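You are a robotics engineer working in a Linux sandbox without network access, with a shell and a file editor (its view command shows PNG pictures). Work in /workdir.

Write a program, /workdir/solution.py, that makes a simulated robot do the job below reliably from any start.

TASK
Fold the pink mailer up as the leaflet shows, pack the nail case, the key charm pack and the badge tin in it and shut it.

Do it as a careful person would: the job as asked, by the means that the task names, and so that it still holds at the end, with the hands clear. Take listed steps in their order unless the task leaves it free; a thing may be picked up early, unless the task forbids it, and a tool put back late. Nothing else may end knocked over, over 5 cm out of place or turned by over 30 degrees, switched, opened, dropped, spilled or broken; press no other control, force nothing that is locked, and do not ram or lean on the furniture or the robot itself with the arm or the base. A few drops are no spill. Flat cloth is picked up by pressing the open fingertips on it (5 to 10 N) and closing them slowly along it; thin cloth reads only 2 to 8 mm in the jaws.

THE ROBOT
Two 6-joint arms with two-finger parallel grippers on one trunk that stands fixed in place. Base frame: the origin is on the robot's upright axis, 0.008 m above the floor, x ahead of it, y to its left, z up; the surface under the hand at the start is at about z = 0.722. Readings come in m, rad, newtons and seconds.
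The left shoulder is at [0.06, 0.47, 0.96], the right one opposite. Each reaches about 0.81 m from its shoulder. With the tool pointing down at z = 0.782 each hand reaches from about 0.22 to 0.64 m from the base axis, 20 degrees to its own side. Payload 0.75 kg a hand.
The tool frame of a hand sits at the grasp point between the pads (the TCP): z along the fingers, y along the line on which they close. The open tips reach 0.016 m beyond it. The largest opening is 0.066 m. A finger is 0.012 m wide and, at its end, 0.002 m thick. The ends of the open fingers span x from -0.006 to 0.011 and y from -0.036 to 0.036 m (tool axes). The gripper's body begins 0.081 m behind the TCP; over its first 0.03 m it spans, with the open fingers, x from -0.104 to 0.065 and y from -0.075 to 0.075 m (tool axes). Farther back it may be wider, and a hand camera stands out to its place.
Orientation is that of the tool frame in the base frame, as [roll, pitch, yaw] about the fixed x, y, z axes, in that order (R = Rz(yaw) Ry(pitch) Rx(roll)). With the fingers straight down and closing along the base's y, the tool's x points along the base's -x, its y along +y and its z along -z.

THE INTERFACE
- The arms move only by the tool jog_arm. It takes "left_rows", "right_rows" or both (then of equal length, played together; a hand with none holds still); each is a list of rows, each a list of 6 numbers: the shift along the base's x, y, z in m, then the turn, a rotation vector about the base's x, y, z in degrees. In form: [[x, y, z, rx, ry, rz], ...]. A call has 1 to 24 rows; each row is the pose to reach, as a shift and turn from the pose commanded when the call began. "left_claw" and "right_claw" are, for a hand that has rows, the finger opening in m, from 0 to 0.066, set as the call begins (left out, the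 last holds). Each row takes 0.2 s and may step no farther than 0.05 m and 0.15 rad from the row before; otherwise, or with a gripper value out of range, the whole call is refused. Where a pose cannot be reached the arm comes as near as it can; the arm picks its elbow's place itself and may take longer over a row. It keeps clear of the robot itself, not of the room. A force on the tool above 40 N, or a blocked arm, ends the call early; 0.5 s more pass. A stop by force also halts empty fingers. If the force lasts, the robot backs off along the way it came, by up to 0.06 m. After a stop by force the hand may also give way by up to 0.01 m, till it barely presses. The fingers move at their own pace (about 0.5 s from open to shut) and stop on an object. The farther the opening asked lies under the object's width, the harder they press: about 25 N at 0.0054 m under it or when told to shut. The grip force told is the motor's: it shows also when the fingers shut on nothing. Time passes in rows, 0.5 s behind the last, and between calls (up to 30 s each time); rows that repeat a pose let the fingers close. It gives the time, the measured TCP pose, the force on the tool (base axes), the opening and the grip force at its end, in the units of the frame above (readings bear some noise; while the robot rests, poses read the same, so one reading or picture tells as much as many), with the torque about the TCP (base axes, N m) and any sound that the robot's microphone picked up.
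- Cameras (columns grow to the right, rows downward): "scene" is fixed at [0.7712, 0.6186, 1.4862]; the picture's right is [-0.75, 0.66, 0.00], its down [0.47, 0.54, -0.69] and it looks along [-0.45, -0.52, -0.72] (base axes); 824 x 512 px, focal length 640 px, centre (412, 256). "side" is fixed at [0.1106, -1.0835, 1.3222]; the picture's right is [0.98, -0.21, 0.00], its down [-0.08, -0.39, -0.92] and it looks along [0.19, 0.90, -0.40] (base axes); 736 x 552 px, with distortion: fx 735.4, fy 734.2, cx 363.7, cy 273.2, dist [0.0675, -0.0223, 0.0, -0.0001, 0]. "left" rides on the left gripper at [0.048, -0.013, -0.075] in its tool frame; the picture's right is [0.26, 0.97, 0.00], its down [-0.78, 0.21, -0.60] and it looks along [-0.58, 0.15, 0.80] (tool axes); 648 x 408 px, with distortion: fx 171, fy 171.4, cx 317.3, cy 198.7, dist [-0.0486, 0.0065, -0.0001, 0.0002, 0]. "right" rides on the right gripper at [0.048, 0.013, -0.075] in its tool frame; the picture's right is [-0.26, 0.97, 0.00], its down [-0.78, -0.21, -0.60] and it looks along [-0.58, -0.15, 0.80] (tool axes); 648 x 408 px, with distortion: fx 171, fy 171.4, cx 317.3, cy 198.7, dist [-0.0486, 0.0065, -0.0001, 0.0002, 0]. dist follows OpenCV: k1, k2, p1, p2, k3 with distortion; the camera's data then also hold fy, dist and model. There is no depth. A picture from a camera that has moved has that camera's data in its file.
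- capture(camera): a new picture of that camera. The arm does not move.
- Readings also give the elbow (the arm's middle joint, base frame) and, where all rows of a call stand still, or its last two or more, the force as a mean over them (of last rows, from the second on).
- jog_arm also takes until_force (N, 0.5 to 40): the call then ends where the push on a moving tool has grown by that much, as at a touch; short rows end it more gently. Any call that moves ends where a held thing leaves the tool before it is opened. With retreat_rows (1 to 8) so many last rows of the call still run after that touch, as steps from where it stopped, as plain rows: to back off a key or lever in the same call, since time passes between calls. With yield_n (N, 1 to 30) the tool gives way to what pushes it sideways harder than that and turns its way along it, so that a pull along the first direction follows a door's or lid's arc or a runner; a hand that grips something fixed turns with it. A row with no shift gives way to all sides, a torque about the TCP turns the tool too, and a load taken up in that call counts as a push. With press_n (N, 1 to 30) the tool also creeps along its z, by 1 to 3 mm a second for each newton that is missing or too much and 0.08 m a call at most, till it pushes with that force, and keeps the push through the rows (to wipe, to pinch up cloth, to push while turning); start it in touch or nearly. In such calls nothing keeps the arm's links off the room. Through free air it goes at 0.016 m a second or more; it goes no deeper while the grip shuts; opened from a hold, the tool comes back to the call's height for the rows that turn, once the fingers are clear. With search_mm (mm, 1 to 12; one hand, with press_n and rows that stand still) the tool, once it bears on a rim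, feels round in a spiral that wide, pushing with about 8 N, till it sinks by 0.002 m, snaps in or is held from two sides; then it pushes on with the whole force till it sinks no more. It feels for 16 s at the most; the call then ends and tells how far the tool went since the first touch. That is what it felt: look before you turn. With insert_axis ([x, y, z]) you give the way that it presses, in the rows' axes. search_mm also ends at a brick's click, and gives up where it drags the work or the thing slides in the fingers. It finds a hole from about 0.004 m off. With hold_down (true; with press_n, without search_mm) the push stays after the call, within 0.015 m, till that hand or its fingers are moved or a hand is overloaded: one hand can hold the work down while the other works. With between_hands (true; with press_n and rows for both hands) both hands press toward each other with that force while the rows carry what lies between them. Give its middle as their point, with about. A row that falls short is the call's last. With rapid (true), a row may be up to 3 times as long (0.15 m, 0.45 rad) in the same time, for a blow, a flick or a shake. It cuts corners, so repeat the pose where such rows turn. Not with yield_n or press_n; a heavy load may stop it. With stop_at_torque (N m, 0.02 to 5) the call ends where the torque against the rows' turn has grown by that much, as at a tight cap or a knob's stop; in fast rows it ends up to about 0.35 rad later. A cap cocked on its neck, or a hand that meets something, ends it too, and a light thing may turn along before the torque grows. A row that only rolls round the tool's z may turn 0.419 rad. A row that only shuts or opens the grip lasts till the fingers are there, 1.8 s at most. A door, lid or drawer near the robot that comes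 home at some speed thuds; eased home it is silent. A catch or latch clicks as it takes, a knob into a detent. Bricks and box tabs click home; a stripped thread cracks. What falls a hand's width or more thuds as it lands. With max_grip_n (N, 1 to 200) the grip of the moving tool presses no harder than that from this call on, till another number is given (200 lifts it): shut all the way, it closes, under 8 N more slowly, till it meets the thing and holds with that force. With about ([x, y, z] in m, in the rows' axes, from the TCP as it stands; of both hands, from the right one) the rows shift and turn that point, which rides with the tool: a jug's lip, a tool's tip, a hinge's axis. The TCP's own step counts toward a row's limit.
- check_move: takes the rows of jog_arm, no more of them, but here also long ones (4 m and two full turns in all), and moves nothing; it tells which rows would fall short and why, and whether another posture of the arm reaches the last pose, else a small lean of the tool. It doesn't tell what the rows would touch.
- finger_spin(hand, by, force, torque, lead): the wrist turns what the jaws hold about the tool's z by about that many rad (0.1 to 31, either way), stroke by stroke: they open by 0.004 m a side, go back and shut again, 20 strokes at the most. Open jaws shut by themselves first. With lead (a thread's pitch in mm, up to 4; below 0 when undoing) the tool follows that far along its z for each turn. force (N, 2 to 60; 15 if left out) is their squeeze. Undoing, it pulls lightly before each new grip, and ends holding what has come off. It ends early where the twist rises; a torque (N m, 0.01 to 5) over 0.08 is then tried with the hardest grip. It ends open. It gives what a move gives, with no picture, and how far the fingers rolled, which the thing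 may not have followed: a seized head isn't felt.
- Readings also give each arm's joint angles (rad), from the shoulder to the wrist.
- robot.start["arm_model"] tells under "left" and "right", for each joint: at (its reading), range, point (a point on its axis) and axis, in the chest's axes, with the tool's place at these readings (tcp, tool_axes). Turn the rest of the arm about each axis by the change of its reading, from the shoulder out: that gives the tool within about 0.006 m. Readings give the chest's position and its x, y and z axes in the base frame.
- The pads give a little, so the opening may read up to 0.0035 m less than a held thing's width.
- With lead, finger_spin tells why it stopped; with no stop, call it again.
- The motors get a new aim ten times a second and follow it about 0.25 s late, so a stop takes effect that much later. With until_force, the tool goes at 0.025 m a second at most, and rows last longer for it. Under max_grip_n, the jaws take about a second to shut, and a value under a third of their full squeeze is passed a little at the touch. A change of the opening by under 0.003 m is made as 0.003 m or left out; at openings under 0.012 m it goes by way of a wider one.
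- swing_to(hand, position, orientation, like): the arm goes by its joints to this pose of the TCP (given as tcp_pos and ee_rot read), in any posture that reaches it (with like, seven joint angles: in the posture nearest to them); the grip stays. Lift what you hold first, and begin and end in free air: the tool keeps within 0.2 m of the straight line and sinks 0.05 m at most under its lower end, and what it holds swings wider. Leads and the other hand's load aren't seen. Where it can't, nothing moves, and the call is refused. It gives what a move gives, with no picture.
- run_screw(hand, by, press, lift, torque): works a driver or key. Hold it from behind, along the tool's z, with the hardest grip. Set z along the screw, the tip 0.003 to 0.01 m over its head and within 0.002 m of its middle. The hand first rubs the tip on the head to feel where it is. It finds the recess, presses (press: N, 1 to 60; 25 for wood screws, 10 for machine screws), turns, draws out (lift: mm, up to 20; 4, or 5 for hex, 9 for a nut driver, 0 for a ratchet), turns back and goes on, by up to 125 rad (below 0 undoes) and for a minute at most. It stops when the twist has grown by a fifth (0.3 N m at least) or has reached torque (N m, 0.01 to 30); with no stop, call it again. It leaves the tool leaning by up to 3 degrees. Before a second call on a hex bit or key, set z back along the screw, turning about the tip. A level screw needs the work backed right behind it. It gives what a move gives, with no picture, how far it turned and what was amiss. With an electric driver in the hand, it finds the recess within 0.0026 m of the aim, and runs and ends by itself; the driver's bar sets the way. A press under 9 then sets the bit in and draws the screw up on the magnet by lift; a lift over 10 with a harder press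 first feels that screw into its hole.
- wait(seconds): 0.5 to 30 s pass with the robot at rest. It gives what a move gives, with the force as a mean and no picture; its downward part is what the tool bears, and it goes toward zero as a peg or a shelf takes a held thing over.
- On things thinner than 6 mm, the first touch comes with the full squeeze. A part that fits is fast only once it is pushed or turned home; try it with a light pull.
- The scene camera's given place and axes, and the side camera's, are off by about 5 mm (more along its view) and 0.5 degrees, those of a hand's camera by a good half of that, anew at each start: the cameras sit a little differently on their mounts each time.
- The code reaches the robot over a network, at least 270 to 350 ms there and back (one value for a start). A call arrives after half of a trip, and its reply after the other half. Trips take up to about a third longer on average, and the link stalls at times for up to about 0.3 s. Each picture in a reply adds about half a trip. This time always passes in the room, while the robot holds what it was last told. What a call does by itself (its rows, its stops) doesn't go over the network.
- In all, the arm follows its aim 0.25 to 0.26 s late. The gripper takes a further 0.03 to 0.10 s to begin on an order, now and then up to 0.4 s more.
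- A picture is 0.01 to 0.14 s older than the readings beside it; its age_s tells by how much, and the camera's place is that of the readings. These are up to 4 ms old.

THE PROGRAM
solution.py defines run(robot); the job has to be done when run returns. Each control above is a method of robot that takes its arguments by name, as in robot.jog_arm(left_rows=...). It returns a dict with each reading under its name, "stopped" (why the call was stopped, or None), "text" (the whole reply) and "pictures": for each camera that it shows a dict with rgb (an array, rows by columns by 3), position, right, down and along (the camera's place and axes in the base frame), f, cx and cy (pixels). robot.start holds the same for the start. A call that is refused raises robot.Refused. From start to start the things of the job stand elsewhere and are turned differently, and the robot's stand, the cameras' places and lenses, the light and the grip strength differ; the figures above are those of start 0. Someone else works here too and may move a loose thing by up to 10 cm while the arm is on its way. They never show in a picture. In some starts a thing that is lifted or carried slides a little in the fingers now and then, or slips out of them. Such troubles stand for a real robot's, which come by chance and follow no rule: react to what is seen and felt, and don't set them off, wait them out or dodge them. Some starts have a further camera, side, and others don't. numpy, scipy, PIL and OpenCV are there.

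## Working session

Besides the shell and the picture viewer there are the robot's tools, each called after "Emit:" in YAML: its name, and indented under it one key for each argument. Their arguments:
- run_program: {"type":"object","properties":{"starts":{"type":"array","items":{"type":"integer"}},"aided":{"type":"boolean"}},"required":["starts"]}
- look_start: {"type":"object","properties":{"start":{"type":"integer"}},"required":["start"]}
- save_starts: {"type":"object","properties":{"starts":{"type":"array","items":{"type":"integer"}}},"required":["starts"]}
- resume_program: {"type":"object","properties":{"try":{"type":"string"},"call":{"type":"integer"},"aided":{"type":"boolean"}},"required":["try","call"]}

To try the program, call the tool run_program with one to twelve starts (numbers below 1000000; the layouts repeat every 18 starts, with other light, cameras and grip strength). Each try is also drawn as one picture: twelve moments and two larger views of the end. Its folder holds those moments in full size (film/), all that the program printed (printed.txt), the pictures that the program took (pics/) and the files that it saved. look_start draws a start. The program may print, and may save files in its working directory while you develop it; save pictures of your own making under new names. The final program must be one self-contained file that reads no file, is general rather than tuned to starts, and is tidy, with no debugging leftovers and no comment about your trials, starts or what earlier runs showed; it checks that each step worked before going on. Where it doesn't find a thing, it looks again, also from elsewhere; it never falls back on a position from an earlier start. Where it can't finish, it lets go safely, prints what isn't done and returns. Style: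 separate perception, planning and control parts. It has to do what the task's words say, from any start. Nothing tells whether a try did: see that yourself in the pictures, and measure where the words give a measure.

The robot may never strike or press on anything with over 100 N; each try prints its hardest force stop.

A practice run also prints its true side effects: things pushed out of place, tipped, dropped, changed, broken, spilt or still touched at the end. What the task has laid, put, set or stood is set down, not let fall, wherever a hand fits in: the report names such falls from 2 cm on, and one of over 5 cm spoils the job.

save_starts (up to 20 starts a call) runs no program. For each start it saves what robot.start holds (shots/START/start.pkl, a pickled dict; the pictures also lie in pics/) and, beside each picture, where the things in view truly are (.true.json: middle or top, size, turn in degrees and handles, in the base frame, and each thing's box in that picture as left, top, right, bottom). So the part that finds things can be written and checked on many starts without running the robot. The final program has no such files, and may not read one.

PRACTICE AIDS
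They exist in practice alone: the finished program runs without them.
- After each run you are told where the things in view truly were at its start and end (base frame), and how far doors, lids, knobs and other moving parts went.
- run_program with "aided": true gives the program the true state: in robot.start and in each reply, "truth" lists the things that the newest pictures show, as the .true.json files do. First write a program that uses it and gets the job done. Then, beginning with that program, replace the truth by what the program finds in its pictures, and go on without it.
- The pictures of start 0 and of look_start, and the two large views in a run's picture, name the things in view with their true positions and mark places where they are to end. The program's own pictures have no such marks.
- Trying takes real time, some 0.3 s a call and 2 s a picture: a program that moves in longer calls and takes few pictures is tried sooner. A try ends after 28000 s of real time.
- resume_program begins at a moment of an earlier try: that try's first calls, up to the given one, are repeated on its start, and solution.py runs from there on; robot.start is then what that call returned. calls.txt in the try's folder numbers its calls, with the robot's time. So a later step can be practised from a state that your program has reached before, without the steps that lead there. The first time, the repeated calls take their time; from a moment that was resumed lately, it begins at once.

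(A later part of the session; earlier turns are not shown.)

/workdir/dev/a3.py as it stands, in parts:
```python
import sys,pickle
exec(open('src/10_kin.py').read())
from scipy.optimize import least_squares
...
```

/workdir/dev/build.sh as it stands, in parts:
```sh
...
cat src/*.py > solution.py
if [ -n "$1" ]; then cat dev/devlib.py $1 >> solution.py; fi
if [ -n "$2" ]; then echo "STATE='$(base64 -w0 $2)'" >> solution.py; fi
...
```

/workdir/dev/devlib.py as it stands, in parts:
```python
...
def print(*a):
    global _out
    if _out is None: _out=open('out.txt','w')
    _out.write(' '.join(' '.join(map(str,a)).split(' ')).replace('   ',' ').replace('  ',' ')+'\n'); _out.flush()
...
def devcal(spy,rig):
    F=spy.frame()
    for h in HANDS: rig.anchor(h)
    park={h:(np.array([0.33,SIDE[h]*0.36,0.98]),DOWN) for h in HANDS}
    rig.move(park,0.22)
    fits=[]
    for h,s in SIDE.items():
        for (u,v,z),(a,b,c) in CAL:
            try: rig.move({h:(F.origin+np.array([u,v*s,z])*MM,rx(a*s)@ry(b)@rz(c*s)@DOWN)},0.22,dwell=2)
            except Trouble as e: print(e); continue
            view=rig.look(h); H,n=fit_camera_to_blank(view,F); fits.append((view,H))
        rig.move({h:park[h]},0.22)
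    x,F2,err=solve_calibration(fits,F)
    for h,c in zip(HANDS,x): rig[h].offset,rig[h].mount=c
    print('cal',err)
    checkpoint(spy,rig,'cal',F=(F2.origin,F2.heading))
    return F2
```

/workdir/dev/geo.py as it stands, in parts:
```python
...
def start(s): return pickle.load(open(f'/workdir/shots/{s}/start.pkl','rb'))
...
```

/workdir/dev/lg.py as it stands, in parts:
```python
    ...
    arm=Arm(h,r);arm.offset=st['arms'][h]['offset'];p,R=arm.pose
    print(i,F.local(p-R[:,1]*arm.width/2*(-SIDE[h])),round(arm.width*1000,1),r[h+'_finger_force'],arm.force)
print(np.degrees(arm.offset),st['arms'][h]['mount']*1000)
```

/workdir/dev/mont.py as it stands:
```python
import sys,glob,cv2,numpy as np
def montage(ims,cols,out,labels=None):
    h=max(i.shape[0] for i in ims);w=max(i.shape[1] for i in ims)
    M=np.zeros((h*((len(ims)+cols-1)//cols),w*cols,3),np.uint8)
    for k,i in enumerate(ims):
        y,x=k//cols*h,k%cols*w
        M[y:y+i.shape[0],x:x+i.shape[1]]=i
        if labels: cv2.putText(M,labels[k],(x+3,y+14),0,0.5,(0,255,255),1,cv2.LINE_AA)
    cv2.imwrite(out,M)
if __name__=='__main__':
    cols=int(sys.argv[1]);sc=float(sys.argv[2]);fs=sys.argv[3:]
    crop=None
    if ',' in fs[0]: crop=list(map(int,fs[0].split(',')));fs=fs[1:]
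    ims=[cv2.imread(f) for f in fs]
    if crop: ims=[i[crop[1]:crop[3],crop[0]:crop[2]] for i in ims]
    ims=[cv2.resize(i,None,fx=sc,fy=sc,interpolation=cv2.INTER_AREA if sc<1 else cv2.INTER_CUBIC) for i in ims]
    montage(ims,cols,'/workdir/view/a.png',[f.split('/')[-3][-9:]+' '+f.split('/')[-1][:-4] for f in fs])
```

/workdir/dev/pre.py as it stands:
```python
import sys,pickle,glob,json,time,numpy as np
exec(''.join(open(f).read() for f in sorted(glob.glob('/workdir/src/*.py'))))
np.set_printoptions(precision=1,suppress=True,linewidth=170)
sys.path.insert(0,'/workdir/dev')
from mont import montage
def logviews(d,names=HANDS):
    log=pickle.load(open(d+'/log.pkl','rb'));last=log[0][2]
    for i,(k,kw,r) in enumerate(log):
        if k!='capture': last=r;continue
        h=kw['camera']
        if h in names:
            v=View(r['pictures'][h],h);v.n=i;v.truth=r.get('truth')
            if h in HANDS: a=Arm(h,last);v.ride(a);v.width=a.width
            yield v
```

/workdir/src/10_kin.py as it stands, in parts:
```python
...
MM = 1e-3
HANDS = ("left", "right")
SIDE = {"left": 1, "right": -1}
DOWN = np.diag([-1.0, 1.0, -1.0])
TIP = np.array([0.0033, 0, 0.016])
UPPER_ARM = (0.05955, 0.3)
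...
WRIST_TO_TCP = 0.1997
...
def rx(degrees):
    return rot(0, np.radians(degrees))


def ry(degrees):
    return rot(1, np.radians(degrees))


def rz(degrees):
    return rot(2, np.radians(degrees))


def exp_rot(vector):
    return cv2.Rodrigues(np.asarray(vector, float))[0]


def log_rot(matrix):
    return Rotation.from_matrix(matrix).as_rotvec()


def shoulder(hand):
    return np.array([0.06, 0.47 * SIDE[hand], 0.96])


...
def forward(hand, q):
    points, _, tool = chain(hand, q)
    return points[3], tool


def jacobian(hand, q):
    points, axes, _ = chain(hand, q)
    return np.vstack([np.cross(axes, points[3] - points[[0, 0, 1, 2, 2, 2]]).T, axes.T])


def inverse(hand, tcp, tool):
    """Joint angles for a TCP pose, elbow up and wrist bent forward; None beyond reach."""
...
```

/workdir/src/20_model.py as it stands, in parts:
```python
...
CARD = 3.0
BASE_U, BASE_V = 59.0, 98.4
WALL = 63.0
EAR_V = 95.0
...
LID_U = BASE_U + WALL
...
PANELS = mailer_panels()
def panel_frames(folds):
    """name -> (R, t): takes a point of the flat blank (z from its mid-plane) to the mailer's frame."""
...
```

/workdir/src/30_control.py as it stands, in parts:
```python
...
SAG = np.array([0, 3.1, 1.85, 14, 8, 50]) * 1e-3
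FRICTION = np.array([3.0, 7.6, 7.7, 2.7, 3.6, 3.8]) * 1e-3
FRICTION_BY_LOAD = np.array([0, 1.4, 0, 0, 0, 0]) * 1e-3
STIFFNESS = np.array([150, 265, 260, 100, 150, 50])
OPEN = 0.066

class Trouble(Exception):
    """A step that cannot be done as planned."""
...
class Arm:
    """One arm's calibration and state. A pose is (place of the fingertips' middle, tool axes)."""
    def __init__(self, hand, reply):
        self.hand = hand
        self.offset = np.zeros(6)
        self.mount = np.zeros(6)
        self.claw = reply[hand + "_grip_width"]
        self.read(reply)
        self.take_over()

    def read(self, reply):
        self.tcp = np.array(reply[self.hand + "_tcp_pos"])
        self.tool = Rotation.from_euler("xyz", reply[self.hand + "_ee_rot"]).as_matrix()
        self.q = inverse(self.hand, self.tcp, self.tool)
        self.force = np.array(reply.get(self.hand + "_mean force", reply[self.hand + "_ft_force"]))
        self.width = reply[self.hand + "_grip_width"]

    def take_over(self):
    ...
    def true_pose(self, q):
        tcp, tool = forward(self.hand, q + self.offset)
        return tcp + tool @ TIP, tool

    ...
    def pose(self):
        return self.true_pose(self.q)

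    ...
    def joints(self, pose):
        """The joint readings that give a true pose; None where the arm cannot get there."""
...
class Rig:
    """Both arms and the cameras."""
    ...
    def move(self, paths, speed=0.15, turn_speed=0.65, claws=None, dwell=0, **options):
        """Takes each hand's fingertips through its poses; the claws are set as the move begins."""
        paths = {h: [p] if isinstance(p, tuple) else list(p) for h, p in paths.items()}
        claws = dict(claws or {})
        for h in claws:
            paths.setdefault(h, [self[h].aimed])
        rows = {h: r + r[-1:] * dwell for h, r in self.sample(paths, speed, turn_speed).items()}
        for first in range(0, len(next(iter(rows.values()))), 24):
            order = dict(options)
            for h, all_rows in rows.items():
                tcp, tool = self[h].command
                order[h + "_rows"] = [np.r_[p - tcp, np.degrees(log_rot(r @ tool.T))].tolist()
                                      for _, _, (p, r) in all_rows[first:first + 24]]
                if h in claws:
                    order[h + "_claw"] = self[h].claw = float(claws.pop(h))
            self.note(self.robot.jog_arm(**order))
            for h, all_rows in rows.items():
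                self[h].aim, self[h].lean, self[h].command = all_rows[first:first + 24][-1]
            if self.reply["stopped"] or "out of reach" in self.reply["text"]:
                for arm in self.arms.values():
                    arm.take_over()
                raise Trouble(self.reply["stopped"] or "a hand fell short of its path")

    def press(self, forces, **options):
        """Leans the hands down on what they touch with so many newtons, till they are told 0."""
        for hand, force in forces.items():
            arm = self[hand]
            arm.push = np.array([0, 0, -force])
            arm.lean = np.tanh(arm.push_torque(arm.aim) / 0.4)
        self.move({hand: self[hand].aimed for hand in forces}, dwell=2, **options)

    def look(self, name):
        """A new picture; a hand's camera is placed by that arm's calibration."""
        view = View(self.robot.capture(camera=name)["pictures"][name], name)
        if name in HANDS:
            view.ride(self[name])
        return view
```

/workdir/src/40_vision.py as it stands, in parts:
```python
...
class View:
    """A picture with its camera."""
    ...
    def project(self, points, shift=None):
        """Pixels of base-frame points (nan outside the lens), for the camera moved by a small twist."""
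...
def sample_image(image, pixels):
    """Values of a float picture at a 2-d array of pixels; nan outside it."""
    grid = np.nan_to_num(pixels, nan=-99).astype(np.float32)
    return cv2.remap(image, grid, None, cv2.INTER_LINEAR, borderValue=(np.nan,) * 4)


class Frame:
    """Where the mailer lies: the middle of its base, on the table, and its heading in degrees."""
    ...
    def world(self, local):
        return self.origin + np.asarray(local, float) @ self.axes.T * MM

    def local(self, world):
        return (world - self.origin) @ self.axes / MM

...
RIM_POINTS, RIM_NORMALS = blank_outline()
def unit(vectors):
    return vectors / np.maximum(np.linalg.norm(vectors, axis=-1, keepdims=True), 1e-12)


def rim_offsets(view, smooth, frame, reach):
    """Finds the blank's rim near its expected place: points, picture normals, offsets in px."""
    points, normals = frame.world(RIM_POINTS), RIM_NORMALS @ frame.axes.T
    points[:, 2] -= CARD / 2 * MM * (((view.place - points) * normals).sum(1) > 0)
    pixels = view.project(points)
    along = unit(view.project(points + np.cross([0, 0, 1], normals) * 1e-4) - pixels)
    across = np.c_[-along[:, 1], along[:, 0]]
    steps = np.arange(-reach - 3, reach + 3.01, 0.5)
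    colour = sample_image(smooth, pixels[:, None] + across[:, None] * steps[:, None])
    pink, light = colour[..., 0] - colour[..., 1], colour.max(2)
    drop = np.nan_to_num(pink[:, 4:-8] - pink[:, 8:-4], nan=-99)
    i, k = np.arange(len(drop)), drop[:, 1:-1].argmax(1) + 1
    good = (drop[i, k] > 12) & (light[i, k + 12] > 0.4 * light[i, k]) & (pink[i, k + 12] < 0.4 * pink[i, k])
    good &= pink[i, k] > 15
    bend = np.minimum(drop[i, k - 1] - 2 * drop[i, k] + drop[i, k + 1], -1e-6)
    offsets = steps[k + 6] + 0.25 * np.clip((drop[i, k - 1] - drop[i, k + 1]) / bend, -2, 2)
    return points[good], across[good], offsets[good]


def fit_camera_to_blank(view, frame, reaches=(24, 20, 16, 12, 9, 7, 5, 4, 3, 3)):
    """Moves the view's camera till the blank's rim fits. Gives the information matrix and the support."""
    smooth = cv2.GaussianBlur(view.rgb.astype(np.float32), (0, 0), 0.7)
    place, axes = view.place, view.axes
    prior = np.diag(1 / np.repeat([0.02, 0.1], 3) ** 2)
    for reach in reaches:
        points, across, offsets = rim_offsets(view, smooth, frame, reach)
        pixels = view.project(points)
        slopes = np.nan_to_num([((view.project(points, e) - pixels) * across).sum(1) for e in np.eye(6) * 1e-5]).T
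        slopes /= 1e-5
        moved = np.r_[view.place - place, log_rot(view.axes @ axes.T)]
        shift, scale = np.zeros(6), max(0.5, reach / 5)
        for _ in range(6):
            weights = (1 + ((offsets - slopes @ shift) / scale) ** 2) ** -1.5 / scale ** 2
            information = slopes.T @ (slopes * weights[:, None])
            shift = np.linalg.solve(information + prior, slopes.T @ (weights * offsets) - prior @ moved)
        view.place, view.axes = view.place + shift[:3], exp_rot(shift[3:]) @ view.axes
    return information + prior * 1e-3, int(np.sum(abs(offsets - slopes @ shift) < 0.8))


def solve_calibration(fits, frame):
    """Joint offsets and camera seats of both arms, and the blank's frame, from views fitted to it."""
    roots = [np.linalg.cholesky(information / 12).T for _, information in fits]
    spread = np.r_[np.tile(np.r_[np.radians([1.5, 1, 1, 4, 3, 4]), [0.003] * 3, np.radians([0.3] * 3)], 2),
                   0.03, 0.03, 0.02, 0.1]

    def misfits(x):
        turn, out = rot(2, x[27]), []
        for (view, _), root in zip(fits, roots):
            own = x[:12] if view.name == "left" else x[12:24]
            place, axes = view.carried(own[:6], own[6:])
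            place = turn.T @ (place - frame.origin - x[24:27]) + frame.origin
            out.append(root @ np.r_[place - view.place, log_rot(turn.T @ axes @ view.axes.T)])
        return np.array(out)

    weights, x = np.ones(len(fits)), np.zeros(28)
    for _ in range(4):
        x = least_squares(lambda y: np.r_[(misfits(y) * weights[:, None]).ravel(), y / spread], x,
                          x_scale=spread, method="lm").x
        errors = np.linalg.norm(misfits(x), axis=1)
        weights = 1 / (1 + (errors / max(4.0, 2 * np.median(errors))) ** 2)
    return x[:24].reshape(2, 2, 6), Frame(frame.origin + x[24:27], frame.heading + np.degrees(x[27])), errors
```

```bash
cd /workdir && cat > dev/handview.py <<'EOF'
exec(open('/workdir/dev/pre.py').read())
c=[]
for s in range(18):
    st=pickle.load(open(f'shots/{s}/start.pkl','rb'))
    for n,p in st['pictures'].items():
        for h in HANDS:
            if n==h: continue
            v=View(p,n);a=Arm(h,st);m=a.tcp-a.tool[:,2]*.07;d=a.tool.T@(v.place-m);q=v.project(np.array([a.tcp,a.tcp-a.tool[:,2]*.16]))
            if np.all(q>20) and np.all(q<np.array(v.rgb.shape[1::-1])-20): c.append((abs(unit(d)),v.focal[0]/np.linalg.norm(d),s,n,h,v,a))
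ims=[]
for ax in (1,0):
    for u,res,s,n,h,v,a in sorted(c,key=lambda e:-e[0][ax]**8*e[1])[:2]:
        print(u*100,res,s,n,h)
        A,Z=np.meshgrid(np.arange(-130,130,.8),np.arange(-210,40,.8));P=np.stack([A*(ax==1),A*(ax==0),Z],-1)*MM@a.tool.T+a.tcp
        im=cv2.remap(v.rgb,v.project(P).astype(np.float32),None,cv2.INTER_CUBIC);im=((im/255)**.55*255).astype(np.uint8)[...,::-1].copy()
        for x in range(-100,101,50):
            for z in range(-200,1,50): cv2.circle(im,(int((x+130)/.8),int((z+210)/.8)),2,(0,0,255),-1)
        ims.append(im)
montage(ims,4,'view/a.png')
EOF
python3 dev/handview.py
```

```text
[ 4.7 96.7 25.2] 753.4074068228514 13 side left
[10.8 98.1 16.1] 660.916535024124 2 side left
[60.2 24.8 75.9] 732.3073992381896 11 scene right
[54.2 61.9 56.9] 893.0736573609983 0 scene left
```

View /workdir/view/a.png

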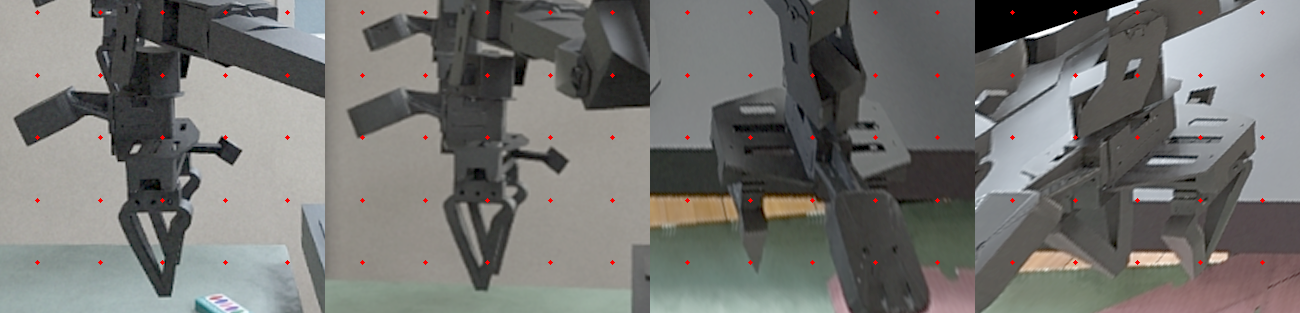

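```bash
cd /workdir && cat > dev/sim.py <<'EOF'
# own rough surrogate (measured geometry) for choreography / collision checks
exec(open('/workdir/dev/pre.py').read())
import mujoco
from scipy.spatial import ConvexHull
SAG[:]=0;FRICTION[:]=0;FRICTION_BY_LOAD[:]=0
TZ=.725
def box(x,y,z): return [(a,b,c) for a in x for b in y for c in z]
class Sim:
    class Refused(Exception): pass
    def __init__(s,at=(.38,0,0),rest={},mu_f=1.0,mu_c=.5,kk=.9,items=[]):
        s.mesh={};J=lambda v:' '.join(f'{x:.6g}' for x in np.ravel(v))
        def geom(name,pts,extra):
            s.mesh[name]=np.array(pts,float)*MM;return f'<geom name="{name}" type="mesh" mesh="{name}" {extra}/>'
        def panel(n,pp):
            par,pt,ax,out=PANELS[n]
            g=geom(n,[(u-pt[0],v-pt[1],z) for u,v in out for z in(-1.5,1.5)],f'density="170" friction="{mu_c}"')
            j=f'<joint name="{n}" axis="{ax[0]} {ax[1]} 0" range="-1 3.1" damping="0.002" armature="2e-5"/>' if par else '<freejoint/>'
            pos=f'pos="{J(np.r_[np.subtract(pt,pp),0]*MM)}"' if par else f'pos="{at[0]} {at[1]} {TZ+.0015}" euler="0 0 {np.radians(at[2])}"'
            return f'<body name="{n}" {pos}>{j}{g}'+''.join(panel(c,pt) for c in PANELS if PANELS[c][0]==n)+'</body>'
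        def arm(h):
            b=2 if h=='left' else 4;e=f'contype="{b}" conaffinity="{7-b}" mass="0.08" friction="{mu_f}"'
            def link(i,pos,ax): return f'<body pos="{J(pos)}" gravcomp="1"><joint name="{h}{i}" axis="{ax}" damping="{STIFFNESS[i]*.08}" armature=".03"/><inertial pos="0 0 0" mass=".1" diaginertia="1e-3 1e-3 1e-3"/>'
            x=link(0,shoulder(h),'0 0 1')+link(1,[0]*3,'0 1 0')+link(2,(UPPER_ARM[0],0,.3),'0 1 0')+geom(h+' forearm',box((-22,22),(-25,25),(0,300)),e)+link(3,[0]*3,'0 0 1')+link(4,(0,0,.3),'0 1 0')+link(5,(0,0,WRIST_TO_TCP),'0 0 1')
            c=-13*SIDE[h]
            for n,p in dict(rail=box((-25,25),(-75,75),(-81,-105)),cam=box((45,65),(c-12,c+12),(-72,-100))+box((25,),(c,),(-90,)),bracket=box((-104,),(-22,22),(-98,))+box((-114,),(-22,22),(-120,))+box((-70,-25),(-22,22),(-118,-138)),motor=box((-27,27),(-35,35),(-105,-215))).items(): x+=geom(f'{h} {n}',p,e)
            for k,g in enumerate((1,-1)):
                x+=f'<body gravcomp="1"><joint name="{h}f{k}" type="slide" axis="0 {g} 0" range="0 .033" damping="150" armature=".3"/>'+geom(f'{h} finger{k}',box((-2,8.7),(0,2*g),(16,))+box((-25,29),(5*g,28*g),(-45,)),e)+geom(f'{h} root{k}',box((-22,22),(5*g,28*g),(-45,))+box((-22,22),(5*g,42*g),(-81,)),e)+'</body>'
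            return x+'</body>'*6
        w=panel('base',0)+arm('left')+arm('right')+geom('platform',box((-100,150),(-600,600),(780,833)),'')
        for k,(p,sz) in enumerate(items): w+=f'<body pos="{J(p)}"><freejoint/>'+geom(f'item{k}',box(*[(-a/2,a/2) for a in sz]),'mass=".04"')+'</body>'
        act=''.join(f'<position joint="{h}{i}" kp="{STIFFNESS[i]}"/>' for h in HANDS for i in range(6))+''.join(f'<position joint="{h}f0" kp="18000" forcerange="-50 50"/>' for h in HANDS)
        xml=f'<mujoco><compiler angle="radian"/><option timestep="0.001" integrator="implicitfast" cone="elliptic" impratio="10"/><default><geom solref=".003 1" solimp=".95 .97 .001"/></default><asset>'+''.join(f'<mesh name="{n}" vertex="{J(p)}"/>' for n,p in s.mesh.items())+f'</asset><worldbody><geom name="table" type="plane" size="2 2 1" pos="0 0 {TZ}" friction="{mu_c}"/>{w}</worldbody><equality>'+''.join(f'<joint joint1="{h}f0" joint2="{h}f1" solref=".003 1"/>' for h in HANDS)+''.join(f'<joint joint1="{h} {n}" polycoef="1.5708 0 0 0 0" active="false" solref=".003 1"/>' for h in HANDS for n in('outer','top','inner'))+f'</equality><actuator>{act}</actuator></mujoco>'
        s.m=m=mujoco.MjModel.from_xml_string(xml);s.d=d=mujoco.MjData(m)
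        s.names=list(PANELS)[1:];s.adr=np.array([m.joint(n).qposadr[0] for n in s.names])
        for n in s.names:
            o=np.array(PANELS[n][3])@np.abs(PANELS[n][2]);m.joint(n).stiffness[0]=kk*np.ptp(o)*MM
            m.qpos_spring[m.joint(n).qposadr]=d.joint(n).qpos[:]=np.radians(rest.get(n,0))
        s.cmd={}
        for k,h in enumerate(HANDS):
            s.cmd[h]=(np.array([.33,SIDE[h]*.33,.98]),DOWN);d.ctrl[6*k:6*k+6]=q=inverse(h,*s.cmd[h]);d.ctrl[12+k]=.033
            for i in range(6): d.joint(f'{h}{i}').qpos[0]=q[i]
            for i in range(2): d.joint(f'{h}f{i}').qpos[0]=.033
        s.hits={};s.shots=[];s.n=0;s.step();s.start=s.reply()
    def step(s):
        m,d=s.m,s.d;mujoco.mj_step(m,d,20);a=d.qpos[s.adr];r=m.qpos_spring[s.adr]
        m.qpos_spring[s.adr]=np.minimum(np.maximum(r+(a-r)*.02/300,.55*(a-.14)),a+.52)
        for k,h in enumerate(HANDS):
            if all(abs(d.joint(f'{h} {n}').qpos[0]-1.57)<t for n,t in(('outer',.12),('top',.6),('inner',.6))) and d.joint(h+' top').qpos[0]+d.joint(h+' inner').qpos[0]>3.08: d.eq_active[2+3*k:5+3*k]=1
        f=np.zeros(6)
        for i,(g1,g2) in enumerate(zip(d.contact.geom1,d.contact.geom2)):
            if max(m.geom_contype[g1],m.geom_contype[g2])>1:
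                mujoco.mj_contactForce(m,d,i,f);k=(g1,g2);s.hits[k]=max(s.hits.get(k,0),f[0])
    def reply(s):
        r=dict(stopped=None,text='',time_s=s.d.time)
        for k,h in enumerate(HANDS):
            q=np.array([s.d.joint(f'{h}{i}').qpos[0] for i in range(6)]);p,R=forward(h,q)
            r.update({h+'_tcp_pos':p,h+'_ee_rot':Rotation.from_matrix(R).as_euler('xyz'),h+'_grip_width':2*s.d.joint(h+'f0').qpos[0],h+'_finger_force':abs(s.d.actuator_force[12+k])/2,h+'_ft_force':-np.linalg.lstsq(jacobian(h,q).T,s.d.actuator_force[6*k:6*k+6],rcond=None)[0][:3]})
        return r
    def jog_arm(s,**kw):
        s.n+=1;c0=dict(s.cmd);d=s.d
        for k,h in enumerate(HANDS):
            if h+'_claw' in kw: d.ctrl[12+k]=kw[h+'_claw']/2 if kw[h+'_claw']>0 else -.003
            if h+'_rows' in kw and 'max_grip_n' in kw: g=2*min(25,kw['max_grip_n']);s.m.actuator_forcerange[12+k]=(-g,g)
        for i in range(len(kw.get('left_rows') or kw['right_rows'])):
            a=d.ctrl.copy();b=a.copy()
            for k,h in enumerate(HANDS):
                if h+'_rows' in kw:
                    row=np.array(kw[h+'_rows'][i]);s.cmd[h]=(c0[h][0]+row[:3],exp_rot(np.radians(row[3:]))@c0[h][1]);b[6*k:6*k+6]=inverse(h,*s.cmd[h])
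            for t in range(1,11): d.ctrl[:]=a+(b-a)*t/10;s.step()
        return s.wait(.6)
    def wait(s,seconds):
        for _ in range(int(seconds*50)): s.step()
        return s.reply()
    def frame(s):
        b=s.d.body('base');return Frame(np.r_[b.xpos[:2],TZ],np.degrees(np.arctan2(b.xmat[3],b.xmat[0])))
    def folds(s): return dict(zip(s.names,np.degrees(s.d.qpos[s.adr])))
    def say(s,tag='',shot=False):
        F=s.frame();ab=lambda n:''.join(w[0] for w in n.split()) if ' ' in n else n
        nm=lambda g:s.m.geom(g).name.replace('left ','L').replace('right ','R').replace('finger','f')
        print(f'{tag} t{s.d.time:.0f} ({F.origin[0]*1000:.0f},{F.origin[1]*1000:.0f},{F.heading:.0f}) tilt{np.degrees(np.arccos(min(1,s.d.body("base").xmat[8]))):.0f}',*[f'{ab(n)}={a:.0f}' for n,a in s.folds().items() if abs(a-getattr(s,'old',{}).get(n,0))>1.5],'|',*[f'{nm(a)}/{nm(b)}:{f:.0f}' for (a,b),f in s.hits.items() if f>.2]);s.hits={};s.old=s.folds()
        if shot: s.shot(tag)
    def shot(s,tag,views=((-90,12),(180,35))):
        for az,el in views:
            R=(rz(az)@ry(-el))[:,[1,2,0]];c=s.frame().origin+[0,0,.08];im=np.full((250,320,3),235,np.uint8);Z=np.full((250,320),-9.);yy,xx=np.mgrid[:250,:320]
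            for n,p in s.mesh.items():
                if n=='platform' and abs(az)>120: continue
                b=s.m.geom(n).bodyid[0];P=(p@s.d.xmat[b].reshape(3,3).T+s.d.xpos[b]-c)@R*[600,-600,1]+[160,140,0];H=ConvexHull(p)
                for t,e in zip(H.simplices,H.equations):
                    nn=e[:3]@s.d.xmat[b].reshape(3,3).T@R
                    if nn[2]<.02: continue
                    k=cv2.fillConvexPoly(np.zeros((250,320),np.uint8),np.int32(P[t,:2]*16),1,shift=4)>0;co=np.linalg.lstsq(np.c_[P[t,:2],[1]*3],P[t,2],rcond=None)[0];z=np.minimum(co[0]*xx+co[1]*yy+co[2],P[t,2].max());k&=z>Z;Z[k]=z[k]
                    col=np.array(((190,150,255),(150,190,255),(230,150,220))[list(PANELS).index(n)%3] if n in PANELS else (130,100,70) if 'left' in n else (70,120,70));im[k]=col*(.65+.35*nn@unit(np.array([.4,.7,.6])))
            cv2.putText(im,tag,(3,12),0,.45,(0,0,0));s.shots.append(im)
    def save(s): montage(s.shots,4,'/workdir/view/a.png')
EOF
cat > /tmp/t.py <<'EOF'
exec(open('/workdir/dev/sim.py').read())
sim=Sim(rest={'front':80,'back':80,'left front ear':70});rig=Rig(sim);F=sim.frame();t=time.time()
rig.move({'left':F.pose((0,60,4),rx(-35)@DOWN)},claws={'left':0});rig.press({'left':10});sim.say('a',1);sim.save();print(time.time()-t)
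EOF
python3 /tmp/t.py
```

```text
a t4 (341,-47,7) tilt7 front=80 back=70 lid=-20 lfe=70 lbe=-10 lw=-5 | Lwing/Lbracket:7 Lback ear/Lf0:5 Lback ear/Lf1:3
0.8079233169555664
```

View /workdir/view/a.png

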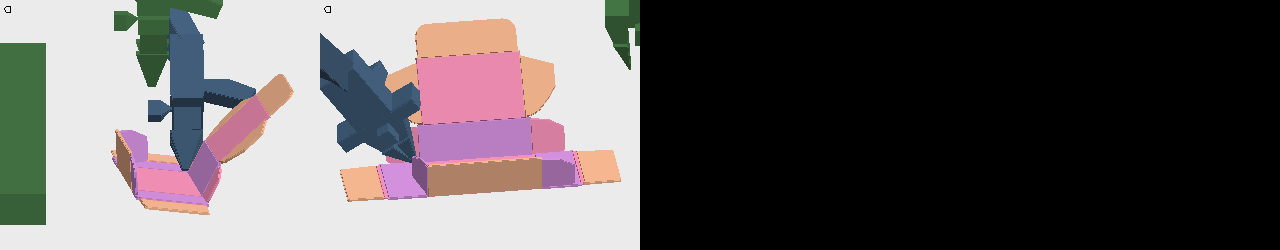

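```bash
cd /workdir && python3 - <<'EOF'
s=open('src/30_control.py').read()
s=s.replace('''        self.width = reply[self.hand + "_grip_width"]
''','''        self.width = reply[self.hand + "_grip_width"] / MM
        self.squeeze = reply[self.hand + "_finger_force"]
''').replace('''        self.claw = reply[hand + "_grip_width"]
''','').replace('OPEN = 0.066','OPEN = 66').replace('order[h + "_claw"] = self[h].claw = float(claws.pop(h))','order[h + "_claw"] = round(float(claws.pop(h)) * MM, 4)')
s=s.replace('''the claws are set as the move begins."""''','''the claws (mm) are set as the move begins."""''')
s=s.replace('''    def press(self, forces''','''    def travel(self, paths, claws=None, speed=0.22):
        """Goes through free air from pose to pose by the joints, so that the wrists turn the way they can."""
        dense = {}
        for hand, path in paths.items():
            arm = self[hand]
            stops = [arm.aim] + [arm.joints(p) for p in ([path] if isinstance(path, tuple) else path)]
            if any(q is None for q in stops):
                raise Trouble(f"the {hand} hand cannot reach its work")
            dense[hand] = [arm.true_pose(q) for a, b in zip(stops, stops[1:])
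                           for q in np.linspace(a, b, int(abs(b - a).max() / 0.36) + 2)[1:]]
        self.move(dense, speed, claws=claws)

    def claw(self, hand, width, **options):
        self.move({}, claws={hand: width}, dwell=1, **options)

    def press(self, forces''')
open('src/30_control.py','w').write(s)

s=open('src/40_vision.py').read()
a=s.index('def fit_camera_to_blank');b=s.index('def solve_calibration')
s=s[:a]+'''FINGER_EDGES = np.array([[[12.5, 10.2, -4], [8.1, 2.8, 16]], [[8.1, 0, 16], [-1.4, 0, 16]],
                         [[-1.4, 0, 16], [-8.3, 1.85, -4]]])


def finger_offsets(view, smooth, width, reach):
    """As rim_offsets, for the open fingertips' dark outline; the view stands in the tool's frame."""
    share = np.linspace(0.12, 0.88, 7)[:, None, None]
    spans = FINGER_EDGES[:, 1] - FINGER_EDGES[:, 0]
    points = (FINGER_EDGES[:, 0] + spans * share).reshape(-1, 3) + [0, width / 2, 0]
    tangents = np.tile(unit(spans), (len(share), 1))
    points, tangents = np.r_[points, points * [1, -1, 1]] * MM, np.r_[tangents, tangents * [-1, 1, -1]]
    steps = np.arange(-reach - 2, reach + 2.01, 0.5)
    across, colour = profiles(view, smooth, points, tangents, steps)
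    light = colour.mean(2)
    k, rise, fraction = peaks(light[:, 4:] - light[:, :-4])
    good = rise > 12
    return points[good], across[good], (steps[k + 2] + fraction / 2)[good]


def fit_camera(view, finder, reaches, spread):
    """Moves the view's camera till the finder's edges fit. Gives the information matrix and the support."""
    smooth = cv2.GaussianBlur(view.rgb.astype(np.float32), (0, 0), 0.7)
    place, axes = view.place, view.axes
    prior = np.diag(1 / np.repeat(spread, 3) ** 2)
    for reach in reaches:
        points, across, offsets = finder(smooth, reach)
        pixels = view.project(points)
        slopes = np.nan_to_num([((view.project(points, e) - pixels) * across).sum(1) for e in np.eye(6) * 1e-5]).T
        slopes /= 1e-5
        moved = np.r_[view.place - place, log_rot(view.axes @ axes.T)]
        shift, scale = np.zeros(6), max(0.5, reach / 5)
        for _ in range(6):
            weights = (1 + ((offsets - slopes @ shift) / scale) ** 2) ** -1.5 / scale ** 2
            information = slopes.T @ (slopes * weights[:, None])
            shift = np.linalg.solve(information + prior, slopes.T @ (weights * offsets) - prior @ moved)
        view.place, view.axes = view.place + shift[:3], exp_rot(shift[3:]) @ view.axes
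    return information + prior * 1e-3, int(np.sum(abs(offsets - slopes @ shift) < 0.8))


def fit_camera_to_blank(view, frame, reaches=(24, 20, 16, 12, 9, 7, 5, 4, 3, 3)):
    return fit_camera(view, lambda smooth, reach: rim_offsets(view, smooth, frame, reach), reaches, (0.02, 0.1))


def fit_mount(view, width):
    """How a hand's camera sits off its told seat, from its own fingertips: (twist, information, support)."""
    own = copy.copy(view)
    own.place, own.axes = view.seat
    information, support = fit_camera(own, lambda smooth, reach: finger_offsets(own, smooth, width, reach),
                                      (16, 12, 8, 5, 3, 2), (0.004, 0.005))
    return np.r_[own.place - view.seat[0], log_rot(own.axes @ view.seat[1].T)], information, support


'''+s[b:]
s=s.replace('def solve_calibration(fits, frame):','def solve_calibration(fits, mounts, frame):')
s=s.replace('''    weights, x = np.ones(len(fits)), np.zeros(28)
''','''    def seats(x):
        return np.concatenate([np.linalg.cholesky(mounts[hand][1] / 2).T @ (own - mounts[hand][0])
                               for hand, own in zip(HANDS, (x[6:12], x[18:24]))])

    weights, x = np.ones(len(fits)), np.zeros(28)
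''').replace('.ravel(), y / spread]','.ravel(), seats(y), y / spread]')
a=s.index('def rim_offsets');b=s.index('FINGER_EDGES =')
s=s[:a]+'''def profiles(view, image, points, tangents, steps):
    """Picture normals of edges at these points, and the picture's values at so many px along them."""
    pixels = view.project(points)
    along = unit(view.project(points + tangents * 1e-4) - pixels)
    across = np.c_[-along[:, 1], along[:, 0]]
    return across, sample_image(image, pixels[:, None] + across[:, None] * steps[:, None])


def peaks(rows):
    """Index and height of each row's highest value, and how far between samples its true peak lies."""
    rows = np.nan_to_num(rows, nan=-99)
    i, k = np.arange(len(rows)), rows[:, 1:-1].argmax(1) + 1
    bend = np.minimum(rows[i, k - 1] - 2 * rows[i, k] + rows[i, k + 1], -1e-6)
    return k, rows[i, k], 0.5 * np.clip((rows[i, k - 1] - rows[i, k + 1]) / bend, -2, 2)


def rim_offsets(view, smooth, frame, reach):
    """Finds the blank's rim near its expected place: points, picture normals, offsets in px."""
    points, normals = frame.world(RIM_POINTS), RIM_NORMALS @ frame.axes.T
    points[:, 2] -= CARD / 2 * MM * (((view.place - points) * normals).sum(1) > 0)
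    steps = np.arange(-reach - 3, reach + 3.01, 0.5)
    across, colour = profiles(view, smooth, points, np.cross([0, 0, 1], normals), steps)
    pink, light = colour[..., 0] - colour[..., 1], colour.max(2)
    k, drop, fraction = peaks(pink[:, 4:-8] - pink[:, 8:-4])
    i = np.arange(len(k))
    good = (drop > 12) & (light[i, k + 12] > 0.4 * light[i, k]) & (pink[i, k + 12] < 0.4 * pink[i, k])
    good &= pink[i, k] > 15
    return points[good], across[good], (steps[k + 6] + fraction / 2)[good]


'''+s[b:]
open('src/40_vision.py','w').write(s)
s=open('src/10_kin.py').read()
if 'import copy' not in s: open('src/10_kin.py','w').write('import copy\n\n'+s)
s=open('dev/devlib.py').read()
s=s.replace("    fits=[]\n","    fits=[];mounts={}\n").replace("view=rig.look(h); H,n","view=rig.look(h); m=fit_mount(view,rig[h].width); mounts[h]=max(m,mounts.get(h,m),key=lambda e:e[2]); H,n").replace("solve_calibration(fits,F)","solve_calibration(fits,mounts,F)").replace("print('cal',err)","print('cal',err,[(m[0][:3]*1000,m[2]) for m in mounts.values()],x[:,1,:3].ravel()*1000)")
open('dev/devlib.py','w').write(s)
EOF
cat > src/50_plan.py <<'EOF'
# ----------------------------------------------------------------------------
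# Planning: fingertip poses for each fold. They are laid out for the left hand
# and the mailer's left half; a Side mirrors them for the right.
# ----------------------------------------------------------------------------

U, V, UP = np.eye(3)


def sin(degrees):
    return np.sin(np.radians(degrees))


def cos(degrees):
    return np.cos(np.radians(degrees))


def leaning(out=0, ahead=0):
    """The way from the fingertips to the wrist of a hand that leans to its own side and toward the lid."""
    return rx(-out) @ ry(ahead) @ UP


def on_panel(name, folds, u, v, out=0):
    """Where a point of the flat blank comes to lie; out is its distance from the mid-plane, toward the outside."""
    r, t = panel_frames(folds)[name]
    return r @ [u, v, -out] + t


class Side:
    """The mailer's frame as one hand sees it, with v growing toward that hand."""

    def __init__(self, frame, hand):
        self.frame = frame
        self.flip = np.diag([1.0, SIDE[hand], 1.0])

    def pose(self, place, back, jaw, finger=0):
        """The jaws close along jaw; the point that lies finger mm along it from their middle comes to place."""
        z = -unit(np.asarray(back, float))
        y = unit(jaw - z * (z @ jaw))
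        return self.frame.pose(self.flip @ (place - y * finger), self.flip @ np.c_[np.cross(y, z), y, z] @ self.flip)

    def place(self, pose, finger=0):
        return self.flip @ self.frame.local(pose[0] + pose[1][:, 1] * self.flip[1, 1] * finger * MM)


def backed_off(pose, back=0, up=0):
    return pose[0] + (UP * up - pose[1][:, 2] * back) * MM, pose[1]


def back_ear_grip(side, wall, ear, slant=55):
    """A pinch on the back ear, for given angles of the back wall and of the ear."""
    folds = {"back": wall, "left back ear": ear}
    r = panel_frames(folds)["left back ear"][0]
    return side.pose(on_panel("left back ear", folds, 94, 119), r @ [cos(slant), sin(slant), 0], -r[:, 2])


def front_wall_grip(side, wall, height=38, lean=None, finger=0):
    """The jaws astride the front wall's upper edge."""
    r = ry(wall if lean is None else lean)
    return side.pose(on_panel("front", {"front": wall}, -BASE_U - height, 32), r @ [-cos(25), sin(25), 0],
                     r[:, 2], finger)


def ear_stroke(side, wall_name, wall, angles):
    """Shut fingertips on the outside of an ear of a standing wall."""
    name, end = f"left {wall_name} ear", 1 if wall_name == "back" else -1
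    return [side.pose(on_panel(name, {wall_name: wall, name: a}, end * 96, EAR_V + 39, 4),
                      rz(-end * np.interp(a, (0, 140), (20, -15))) @ leaning(48), U) for a in angles]


def side_wall_touch(side, turn, width, reach=45):
    """The leading fingertip on the inner wall's outside, once the side is rolled up by turn degrees in all."""
    outer = np.interp(turn, (0, 150), (0, 90))
    folds = {"left outer": outer, "left top": (turn - outer) / 2, "left inner": (turn - outer) / 2}
    lean = np.interp(turn, (30, 80, 180, 240), (48, 36, 10, 0))
    return side.pose(on_panel("left inner", folds, -4, 168.4 + reach, 2), leaning(lean, -5), -V, width / 2)


EOF
cat > src/60_job.py <<'EOF'
# ----------------------------------------------------------------------------
# The job, step by step
# ----------------------------------------------------------------------------

OTHER = {"left": "right", "right": "left"}


class Job:

    def __init__(self, rig):
        self.rig = rig
        self.frame = None
        self.folds = {}

    def side(self, hand):
        return Side(self.frame, hand)

    def mark(self, label):
        pass

    def locate(self):
        pass

    def rest_pose(self, hand, jaw=V):
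        return self.side(hand).pose((-20, 270, 150), leaning(20), jaw)

    def approach(self, hand, pose, claw, back=0, up=0):
        """Comes from the hand's own side to a pose that lies back and up from the given one."""
        near = backed_off(pose, back, up)
        rest = self.rest_pose(hand)[0]
        over = (np.r_[near[0][:2], max(near[0][2], rest[2] - 0.04)], pose[1])
        self.rig.travel({hand: [(rest, pose[1]), over, near]}, {hand: claw})

    def leave(self, hand, back=0, up=0, claw=None):
        """Lets go and goes back to the hand's own side."""
        arm = self.rig[hand]
        if arm.push.any():
            self.rig.press({hand: 0})
        if claw is not None:
            self.rig.claw(hand, claw)
        near = backed_off(arm.aimed, back, up)
        rest = self.rest_pose(hand)[0]
        over = (np.r_[near[0][:2], max(near[0][2], rest[2] - 0.04)], near[1])
        self.rig.move({hand: [near, over, (rest, near[1])]})

    def hold_down(self, hand, u, v, lean=30, width=50):
        """Sets both fingertips on the flat card and keeps pressing."""
        pose = self.side(hand).pose((u, v, CARD + 5 * sin(lean)), leaning(lean), U)
        self.approach(hand, pose, width, back=50)
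        self.rig.move({hand: backed_off(pose, up=6)})
        self.rig.move({hand: pose}, 0.02)
        self.rig.press({hand: 14})

    def pry(self, hand, edge, outward, length, angle, jaw):
        """Lifts a flat flap by a fingertip that is set on the table and pushed against its cut edge."""
        rig, arm, side = self.rig, self.rig[hand], self.side(hand)
        crease = np.r_[edge, 0] - outward * length
        back = UP * cos(12) + outward * sin(12)

        def touch(radius, turn, width, up=0):
            place = crease + radius * (outward * cos(turn) + UP * sin(turn)) + UP * up
            return side.pose(place, back, jaw, (jaw @ outward) * width / 2)

        self.approach(hand, touch(length + 4, 0, 40), 40, up=7)
        rig.move({hand: touch(length + 4, 0, 40)}, 0.02)
        rig.press({hand: 3})
        for width in (29, 24, 20, 16):
            rig.claw(hand, width)
            self.mark("load")
            if arm.squeeze > 1.2:
                break
        arm.push = np.zeros(3)
        radius = length + 4 - (40 - width) / 2 - 2
        least = radius - 14
        for rise in (0, 2.5, 5, 8, 12, 16, 21, 27, 34, 42, 50, 58, 66, 76, 88, 100):
            turn = min(np.degrees(rise / length), angle)
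            rig.move({hand: touch(radius, turn, width)}, 0.02)
            self.mark(f"pry {turn:.0f} {radius - length:.0f}")
            radius = max(least, radius - np.clip(2.2 - arm.squeeze, -2, 2) * (0.6 if rise < 5 else 1.5))
            if turn == angle:
                break
        rig.move({hand: touch(length + 12, turn * 0.85, width)}, 0.05)
        rig.move({hand: touch(length + 16, turn * 0.45, width)}, 0.1)

    def raise_back_wall(self, goal):
        rig = self.rig
        self.hold_down("right", 85, 50)
        self.pry("left", (85, 149.5), V, 54.5, 70, V)
        self.mark("ear pried")
        self.locate()
        side = self.side("left")
        grip = back_ear_grip(side, 0, 44)
        rig.move({"left": backed_off(grip, 45, -4)}, claws={"left": 30})
        rig.move({"left": grip}, 0.06)
        rig.claw("left", 0)
        self.mark("ear gripped")
        self.leave("right", back=50)
        rig.move({"left": [back_ear_grip(side, a, np.interp(a, (20, 80), (44, 0))) for a in range(10, 81, 10)]},
                 turn_speed=0.4)
        self.mark("back 80")
        self.frame = goal
        side = self.side("left")
        rig.move({"left": back_ear_grip(side, 80, 0)}, 0.06)
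        rig.move({"left": [back_ear_grip(side, a, 0) for a in range(90, 136, 9)]}, turn_speed=0.4)
        self.mark("back 135")
        rig.move({"left": [back_ear_grip(side, a, 0) for a in range(125, 64, -10)]}, turn_speed=0.4)
        self.leave("left", back=50, claw=30)
        self.mark("back done")

    def grip_front_wall(self, hand, start):
        rig, side = self.rig, self.side(hand)
        angles = np.linspace(start - 15, 72, 6)
        path = [front_wall_grip(side, a, np.interp(a, (40, 70), (50, 38)), max(a, 58), -20) for a in angles]
        self.approach(hand, path[0], 40, back=35)
        rig.move({hand: path}, 0.06)
        rig.move({hand: front_wall_grip(side, 72)}, 0.06, claws={hand: 0}, dwell=2)
        rig.press({hand: 8})

    def raise_front_wall(self):
        self.hold_down("right", 5, 70, lean=38, width=40)
        self.pry("left", (-LID_U, 40), -U, WALL, 65, U)
        self.mark("front pried")
        self.leave("right", back=70)

    def fold_ears(self, hand):
        for wall in ("front", "back"):
            path = ear_stroke(self.side(hand), wall, self.folds[wall], np.arange(-20, 141, 20))
            self.approach(hand, path[0], 0, back=45)
            self.rig.move({hand: path}, 0.08)
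            self.mark(wall + " ear pushed")
            self.rig.move({hand: path[-2:-4:-1] + [backed_off(path[-4], 60)]})
            self.mark(wall + " ear")

    def roll_side(self, hand):
        rig, other = self.rig, OTHER[hand]
        self.pry(hand, (0, 229), V, 85, 55, -V)
        self.mark("side pried")
        self.locate()
        side = self.side(hand)
        first = side_wall_touch(side, 10, 0, 52)
        rig.move({hand: [backed_off(first, 50, -10), backed_off(first, 25, -15)]}, claws={hand: 0})
        rig.move({hand: [side_wall_touch(side, a, 0, 52 - a / 20) for a in range(10, 81, 10)]}, 0.08)
        self.mark("side 80")
        rig.claw(hand, OPEN)
        rig.move({hand: [side_wall_touch(side, a, OPEN) for a in range(110, 151, 10)]}, 0.06)
        self.mark("side 150")
        rig.move({other: [front_wall_grip(self.side(other), a) for a in (81, 90)]}, 0.03)
        rig.move({hand: [side_wall_touch(side, a, OPEN) for a in range(160, 201, 10)]}, 0.06)
        self.mark("side 200")
        for turn, width in ((210, 52), (225, 44), (238, 36), (250, 27), (260, 18)):
            rig.move({hand: side_wall_touch(side, turn, width)}, 0.04, claws={hand: width})
            self.mark(f"side {turn}")
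        rig.move({hand: side_wall_touch(side, 270, 11)}, 0.04, claws={hand: 0}, dwell=2)
        self.mark("side shut")


EOF
cat > dev/s1.py <<'EOF'
exec(open('/workdir/dev/sim.py').read())
class SJ(Job):
    show=();quiet=('pry ','load')
    def mark(s,l):
        if not l.startswith(s.quiet): s.rig.robot.say(l,l in s.show)
    def locate(s,*a,**k): s.frame=s.rig.robot.frame();s.folds=s.rig.robot.folds()
def go(sim,fn,show=()):
    j=SJ(Rig(sim));j.locate();j.show=show
    try: fn(j)
    except Trouble as e:
        import traceback;print('TROUBLE',e,[f'{f.name}:{f.lineno}' for f in traceback.extract_tb(e.__traceback__)][1:]);sim.say('end',1)
    if sim.shots: sim.save()
    return j
EOF
cat > /tmp/t.py <<'EOF'
exec(open('/workdir/dev/s1.py').read())
def f(j):
    j.raise_back_wall(Frame((.38,0,TZ),0)); j.locate(); j.raise_front_wall(); j.locate(); j.grip_front_wall('left',j.folds['front']); j.mark('front held');j.locate()
    j.fold_ears('right'); j.roll_side('right')
go(Sim((.33,0,0)),f,('ear gripped','back 135','front pried','front held','side 150','side shut'))
EOF
python3 /tmp/t.py
```

```text
ear pried t33 (330,-1,-0) tilt0 lbe=35 | base/Rf0:3 back/Rf0:3 back/Rf1:4 table/Lf0:8 Lback ear/Lf0:11
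ear gripped t38 (330,-1,-0) tilt0 lbe=44 | base/Rf0:3 back/Rf0:3 back/Rf1:4 Lback ear/Lf0:16 Lback ear/Lf1:20
back 80 t48 (302,21,-17) tilt0 back=77 lbe=13 | base/Rf0:3 back/Rf0:2 back/Rf1:3 Lback ear/Lf0:20 Lback ear/Lf1:21
TROUBLE the left hand cannot reach [0.4 0.1 0.8] ['f:3', 'raise_back_wall:746', 'move:320', 'sample:303']
end t50 (343,34,-24) tilt0 lbe=20 | Lback ear/Lf0:20 Lback ear/Lf1:22
```

```bash
cd /workdir && cat > /tmp/q.py <<'EOF'
exec(open('/workdir/dev/pre.py').read())
for x in (.3,.38):
  S=Side(Frame((x,0,.725),0),'left')
  for w,e in ((0,44),(40,30),(80,0),(110,0),(135,0)):
    p=back_ear_grip(S,w,e);q=inverse('left',p[0]-p[1]@TIP,p[1]);print(x,w,np.degrees(q))
EOF
python3 /tmp/q.py
```

```text
0.3 0 [-26.7  59.5  71.4 -53.   79.3  13.8]
0.3 40 [-29.5  40.1 104.6 -71.6  47.9  66.2]
0.3 80 [-28.3  39.5 113.8 -91.1  50.2 134.9]
0.3 110 [ -35.9   35.9  129.3 -131.1   46.8 -169.3]
0.3 135 [ -43.6   42.6  135.8 -159.7   64.6 -129.9]
0.38 0 [-23.2  77.6  32.1 -50.4  94.9  -0.8]
0.38 40 [-24.8  48.9  84.4 -60.8  55.3  54.6]
0.38 80 [-23.4  46.7  95.4 -78.4  53.9 121. ]
0.38 110 [ -28.6   40.5  114.1 -114.    43.2  176.3]
0.38 135 [ -33.6   44.3  123.  -146.2   55.3 -137. ]
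```

```bash
cd /workdir && cat > /tmp/q.py <<'EOF'
exec(open('/workdir/dev/pre.py').read())
np.set_printoptions(precision=0)
for x,y in ((.3,0),(.38,0),(.38,-.08)):
 for hd in (-15,0,15):
  for sl in (45,55):
   S=Side(Frame((x,y,.725),hd),'left');o=[]
   for w,e in ((0,44),(80,0),(110,0),(135,0)):
    p=back_ear_grip(S,w,e,sl);q=inverse('left',p[0]-p[1]@TIP,p[1]);o.append(None if q is None else np.degrees(q[3:]))
   print(x,y,hd,sl,*o)
st=pickle.load(open('shots/0/start.pkl','rb'));print([j['range'] for j in st['arm_model']['left']['joints']] if 'joints' in st['arm_model']['left'] else st['arm_model']['left'])
EOF
python3 /tmp/q.py
```

```text
0.3 0 -15 45 None [-59.  57. 110.] [-98.  36. 168.] [-144.   49. -134.]
0.3 0 -15 55 [-48. 103.   1.] [-70.  61. 122.] [-100.   49.  174.] [-130.   58. -139.]
0.3 0 0 45 [-51.  93.   8.] [-77.  43. 119.] [-135.   32. -172.] [-176.   55. -126.]
0.3 0 0 55 [-53.  79.  14.] [-91.  50. 135.] [-131.   47. -169.] [-160.   65. -130.]
0.3 0 15 45 [-60.  76.  18.] [-106.   34.  135.] [-175.   34. -155.] [ 152.   57. -123.]
0.3 0 15 55 [-66.  64.  23.] [-121.   46.  152.] [-165.   51. -158.] [ 168.   69. -130.]
0.38 0 -15 45 None [-51.  67. 101.] [-80.  40. 151.] [-128.   43. -147.]
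0.38 0 -15 55 None [-62.  69. 110.] [-86.  51. 159.] [-116.   53. -152.]
0.38 0 0 45 None [-64.  50. 107.] [-112.   30.  170.] [-161.   46. -131.]
0.38 0 0 55 [-50.  95.  -1.] [-78.  54. 121.] [-114.   43.  176.] [-146.   55. -137.]
0.38 0 15 45 [-56.  86.   6.] [-86.  37. 118.] [-155.   27. -165.] [ 166.   50. -122.]
0.38 0 15 55 [-59.  72.  11.] [-104.   45.  137.] [-149.   43. -166.] [-178.   61. -130.]
0.38 -0.08 -15 45 None [-50.  68.  88.] [-76.  36. 138.] [-133.   35. -151.]
0.38 -0.08 -15 55 None [-62.  67.  98.] [-86.  46. 149.] [-121.   46. -158.]
0.38 -0.08 0 45 None [-62.  48.  95.] [-109.   23.  159.] [-171.   36. -129.]
0.38 -0.08 0 55 None [-79.  49. 112.] [-118.   36.  170.] [-155.   46. -139.]
0.38 -0.08 15 45 [-59.  86.  -6.] [-84.  32. 105.] [-165.   18. -163.] [ 152.   40. -114.]
0.38 -0.08 15 55 [-61.  71.   1.] [-108.   38.  130.] [-158.   34. -167.] [ 171.   50. -127.]
{'at': [0.74054, 0.25691, 0.0, 1.40045, 0.00244, 1.49784, 0.73775], 'range': [[-3.05433, 3.05433], [-1.81514, 1.22173], [0.0, 0.0], [0.03491, 3.10669], [-3.05433, 3.05433], [-1.8326, 2.19911], [-3.05433, 3.05433]], 'point': [[0.06, 0.47, -0.0481], [0.06, 0.47, 0.0], [0.06, 0.47, 0.0], [0.1588, 0.3797, 0.275], [0.3059, 0.2453, 0.2577], [0.3794, 0.1781, 0.2491], [0.3782, 0.1789, 0.1443]], 'axis': [[0.0, 0.0, -1.0], [0.6746, 0.7381, 0.0], [0.0, 0.0, 0.0], [0.6746, 0.7381, 0.0], [-0.7354, 0.6721, 0.0865], [0.6745, 0.7383, -0.0024], [0.0116, -0.0074, 0.9999]], 'slides': [False, False, False, False, False, False, False], 'tcp': [0.3771, 0.1796, 0.0494], 'tool_axes': [[-0.9999, 0.0017, 0.0108], [0.0018, 1.0, 0.0074], [-0.0108, 0.0074, -0.9999]]}
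```

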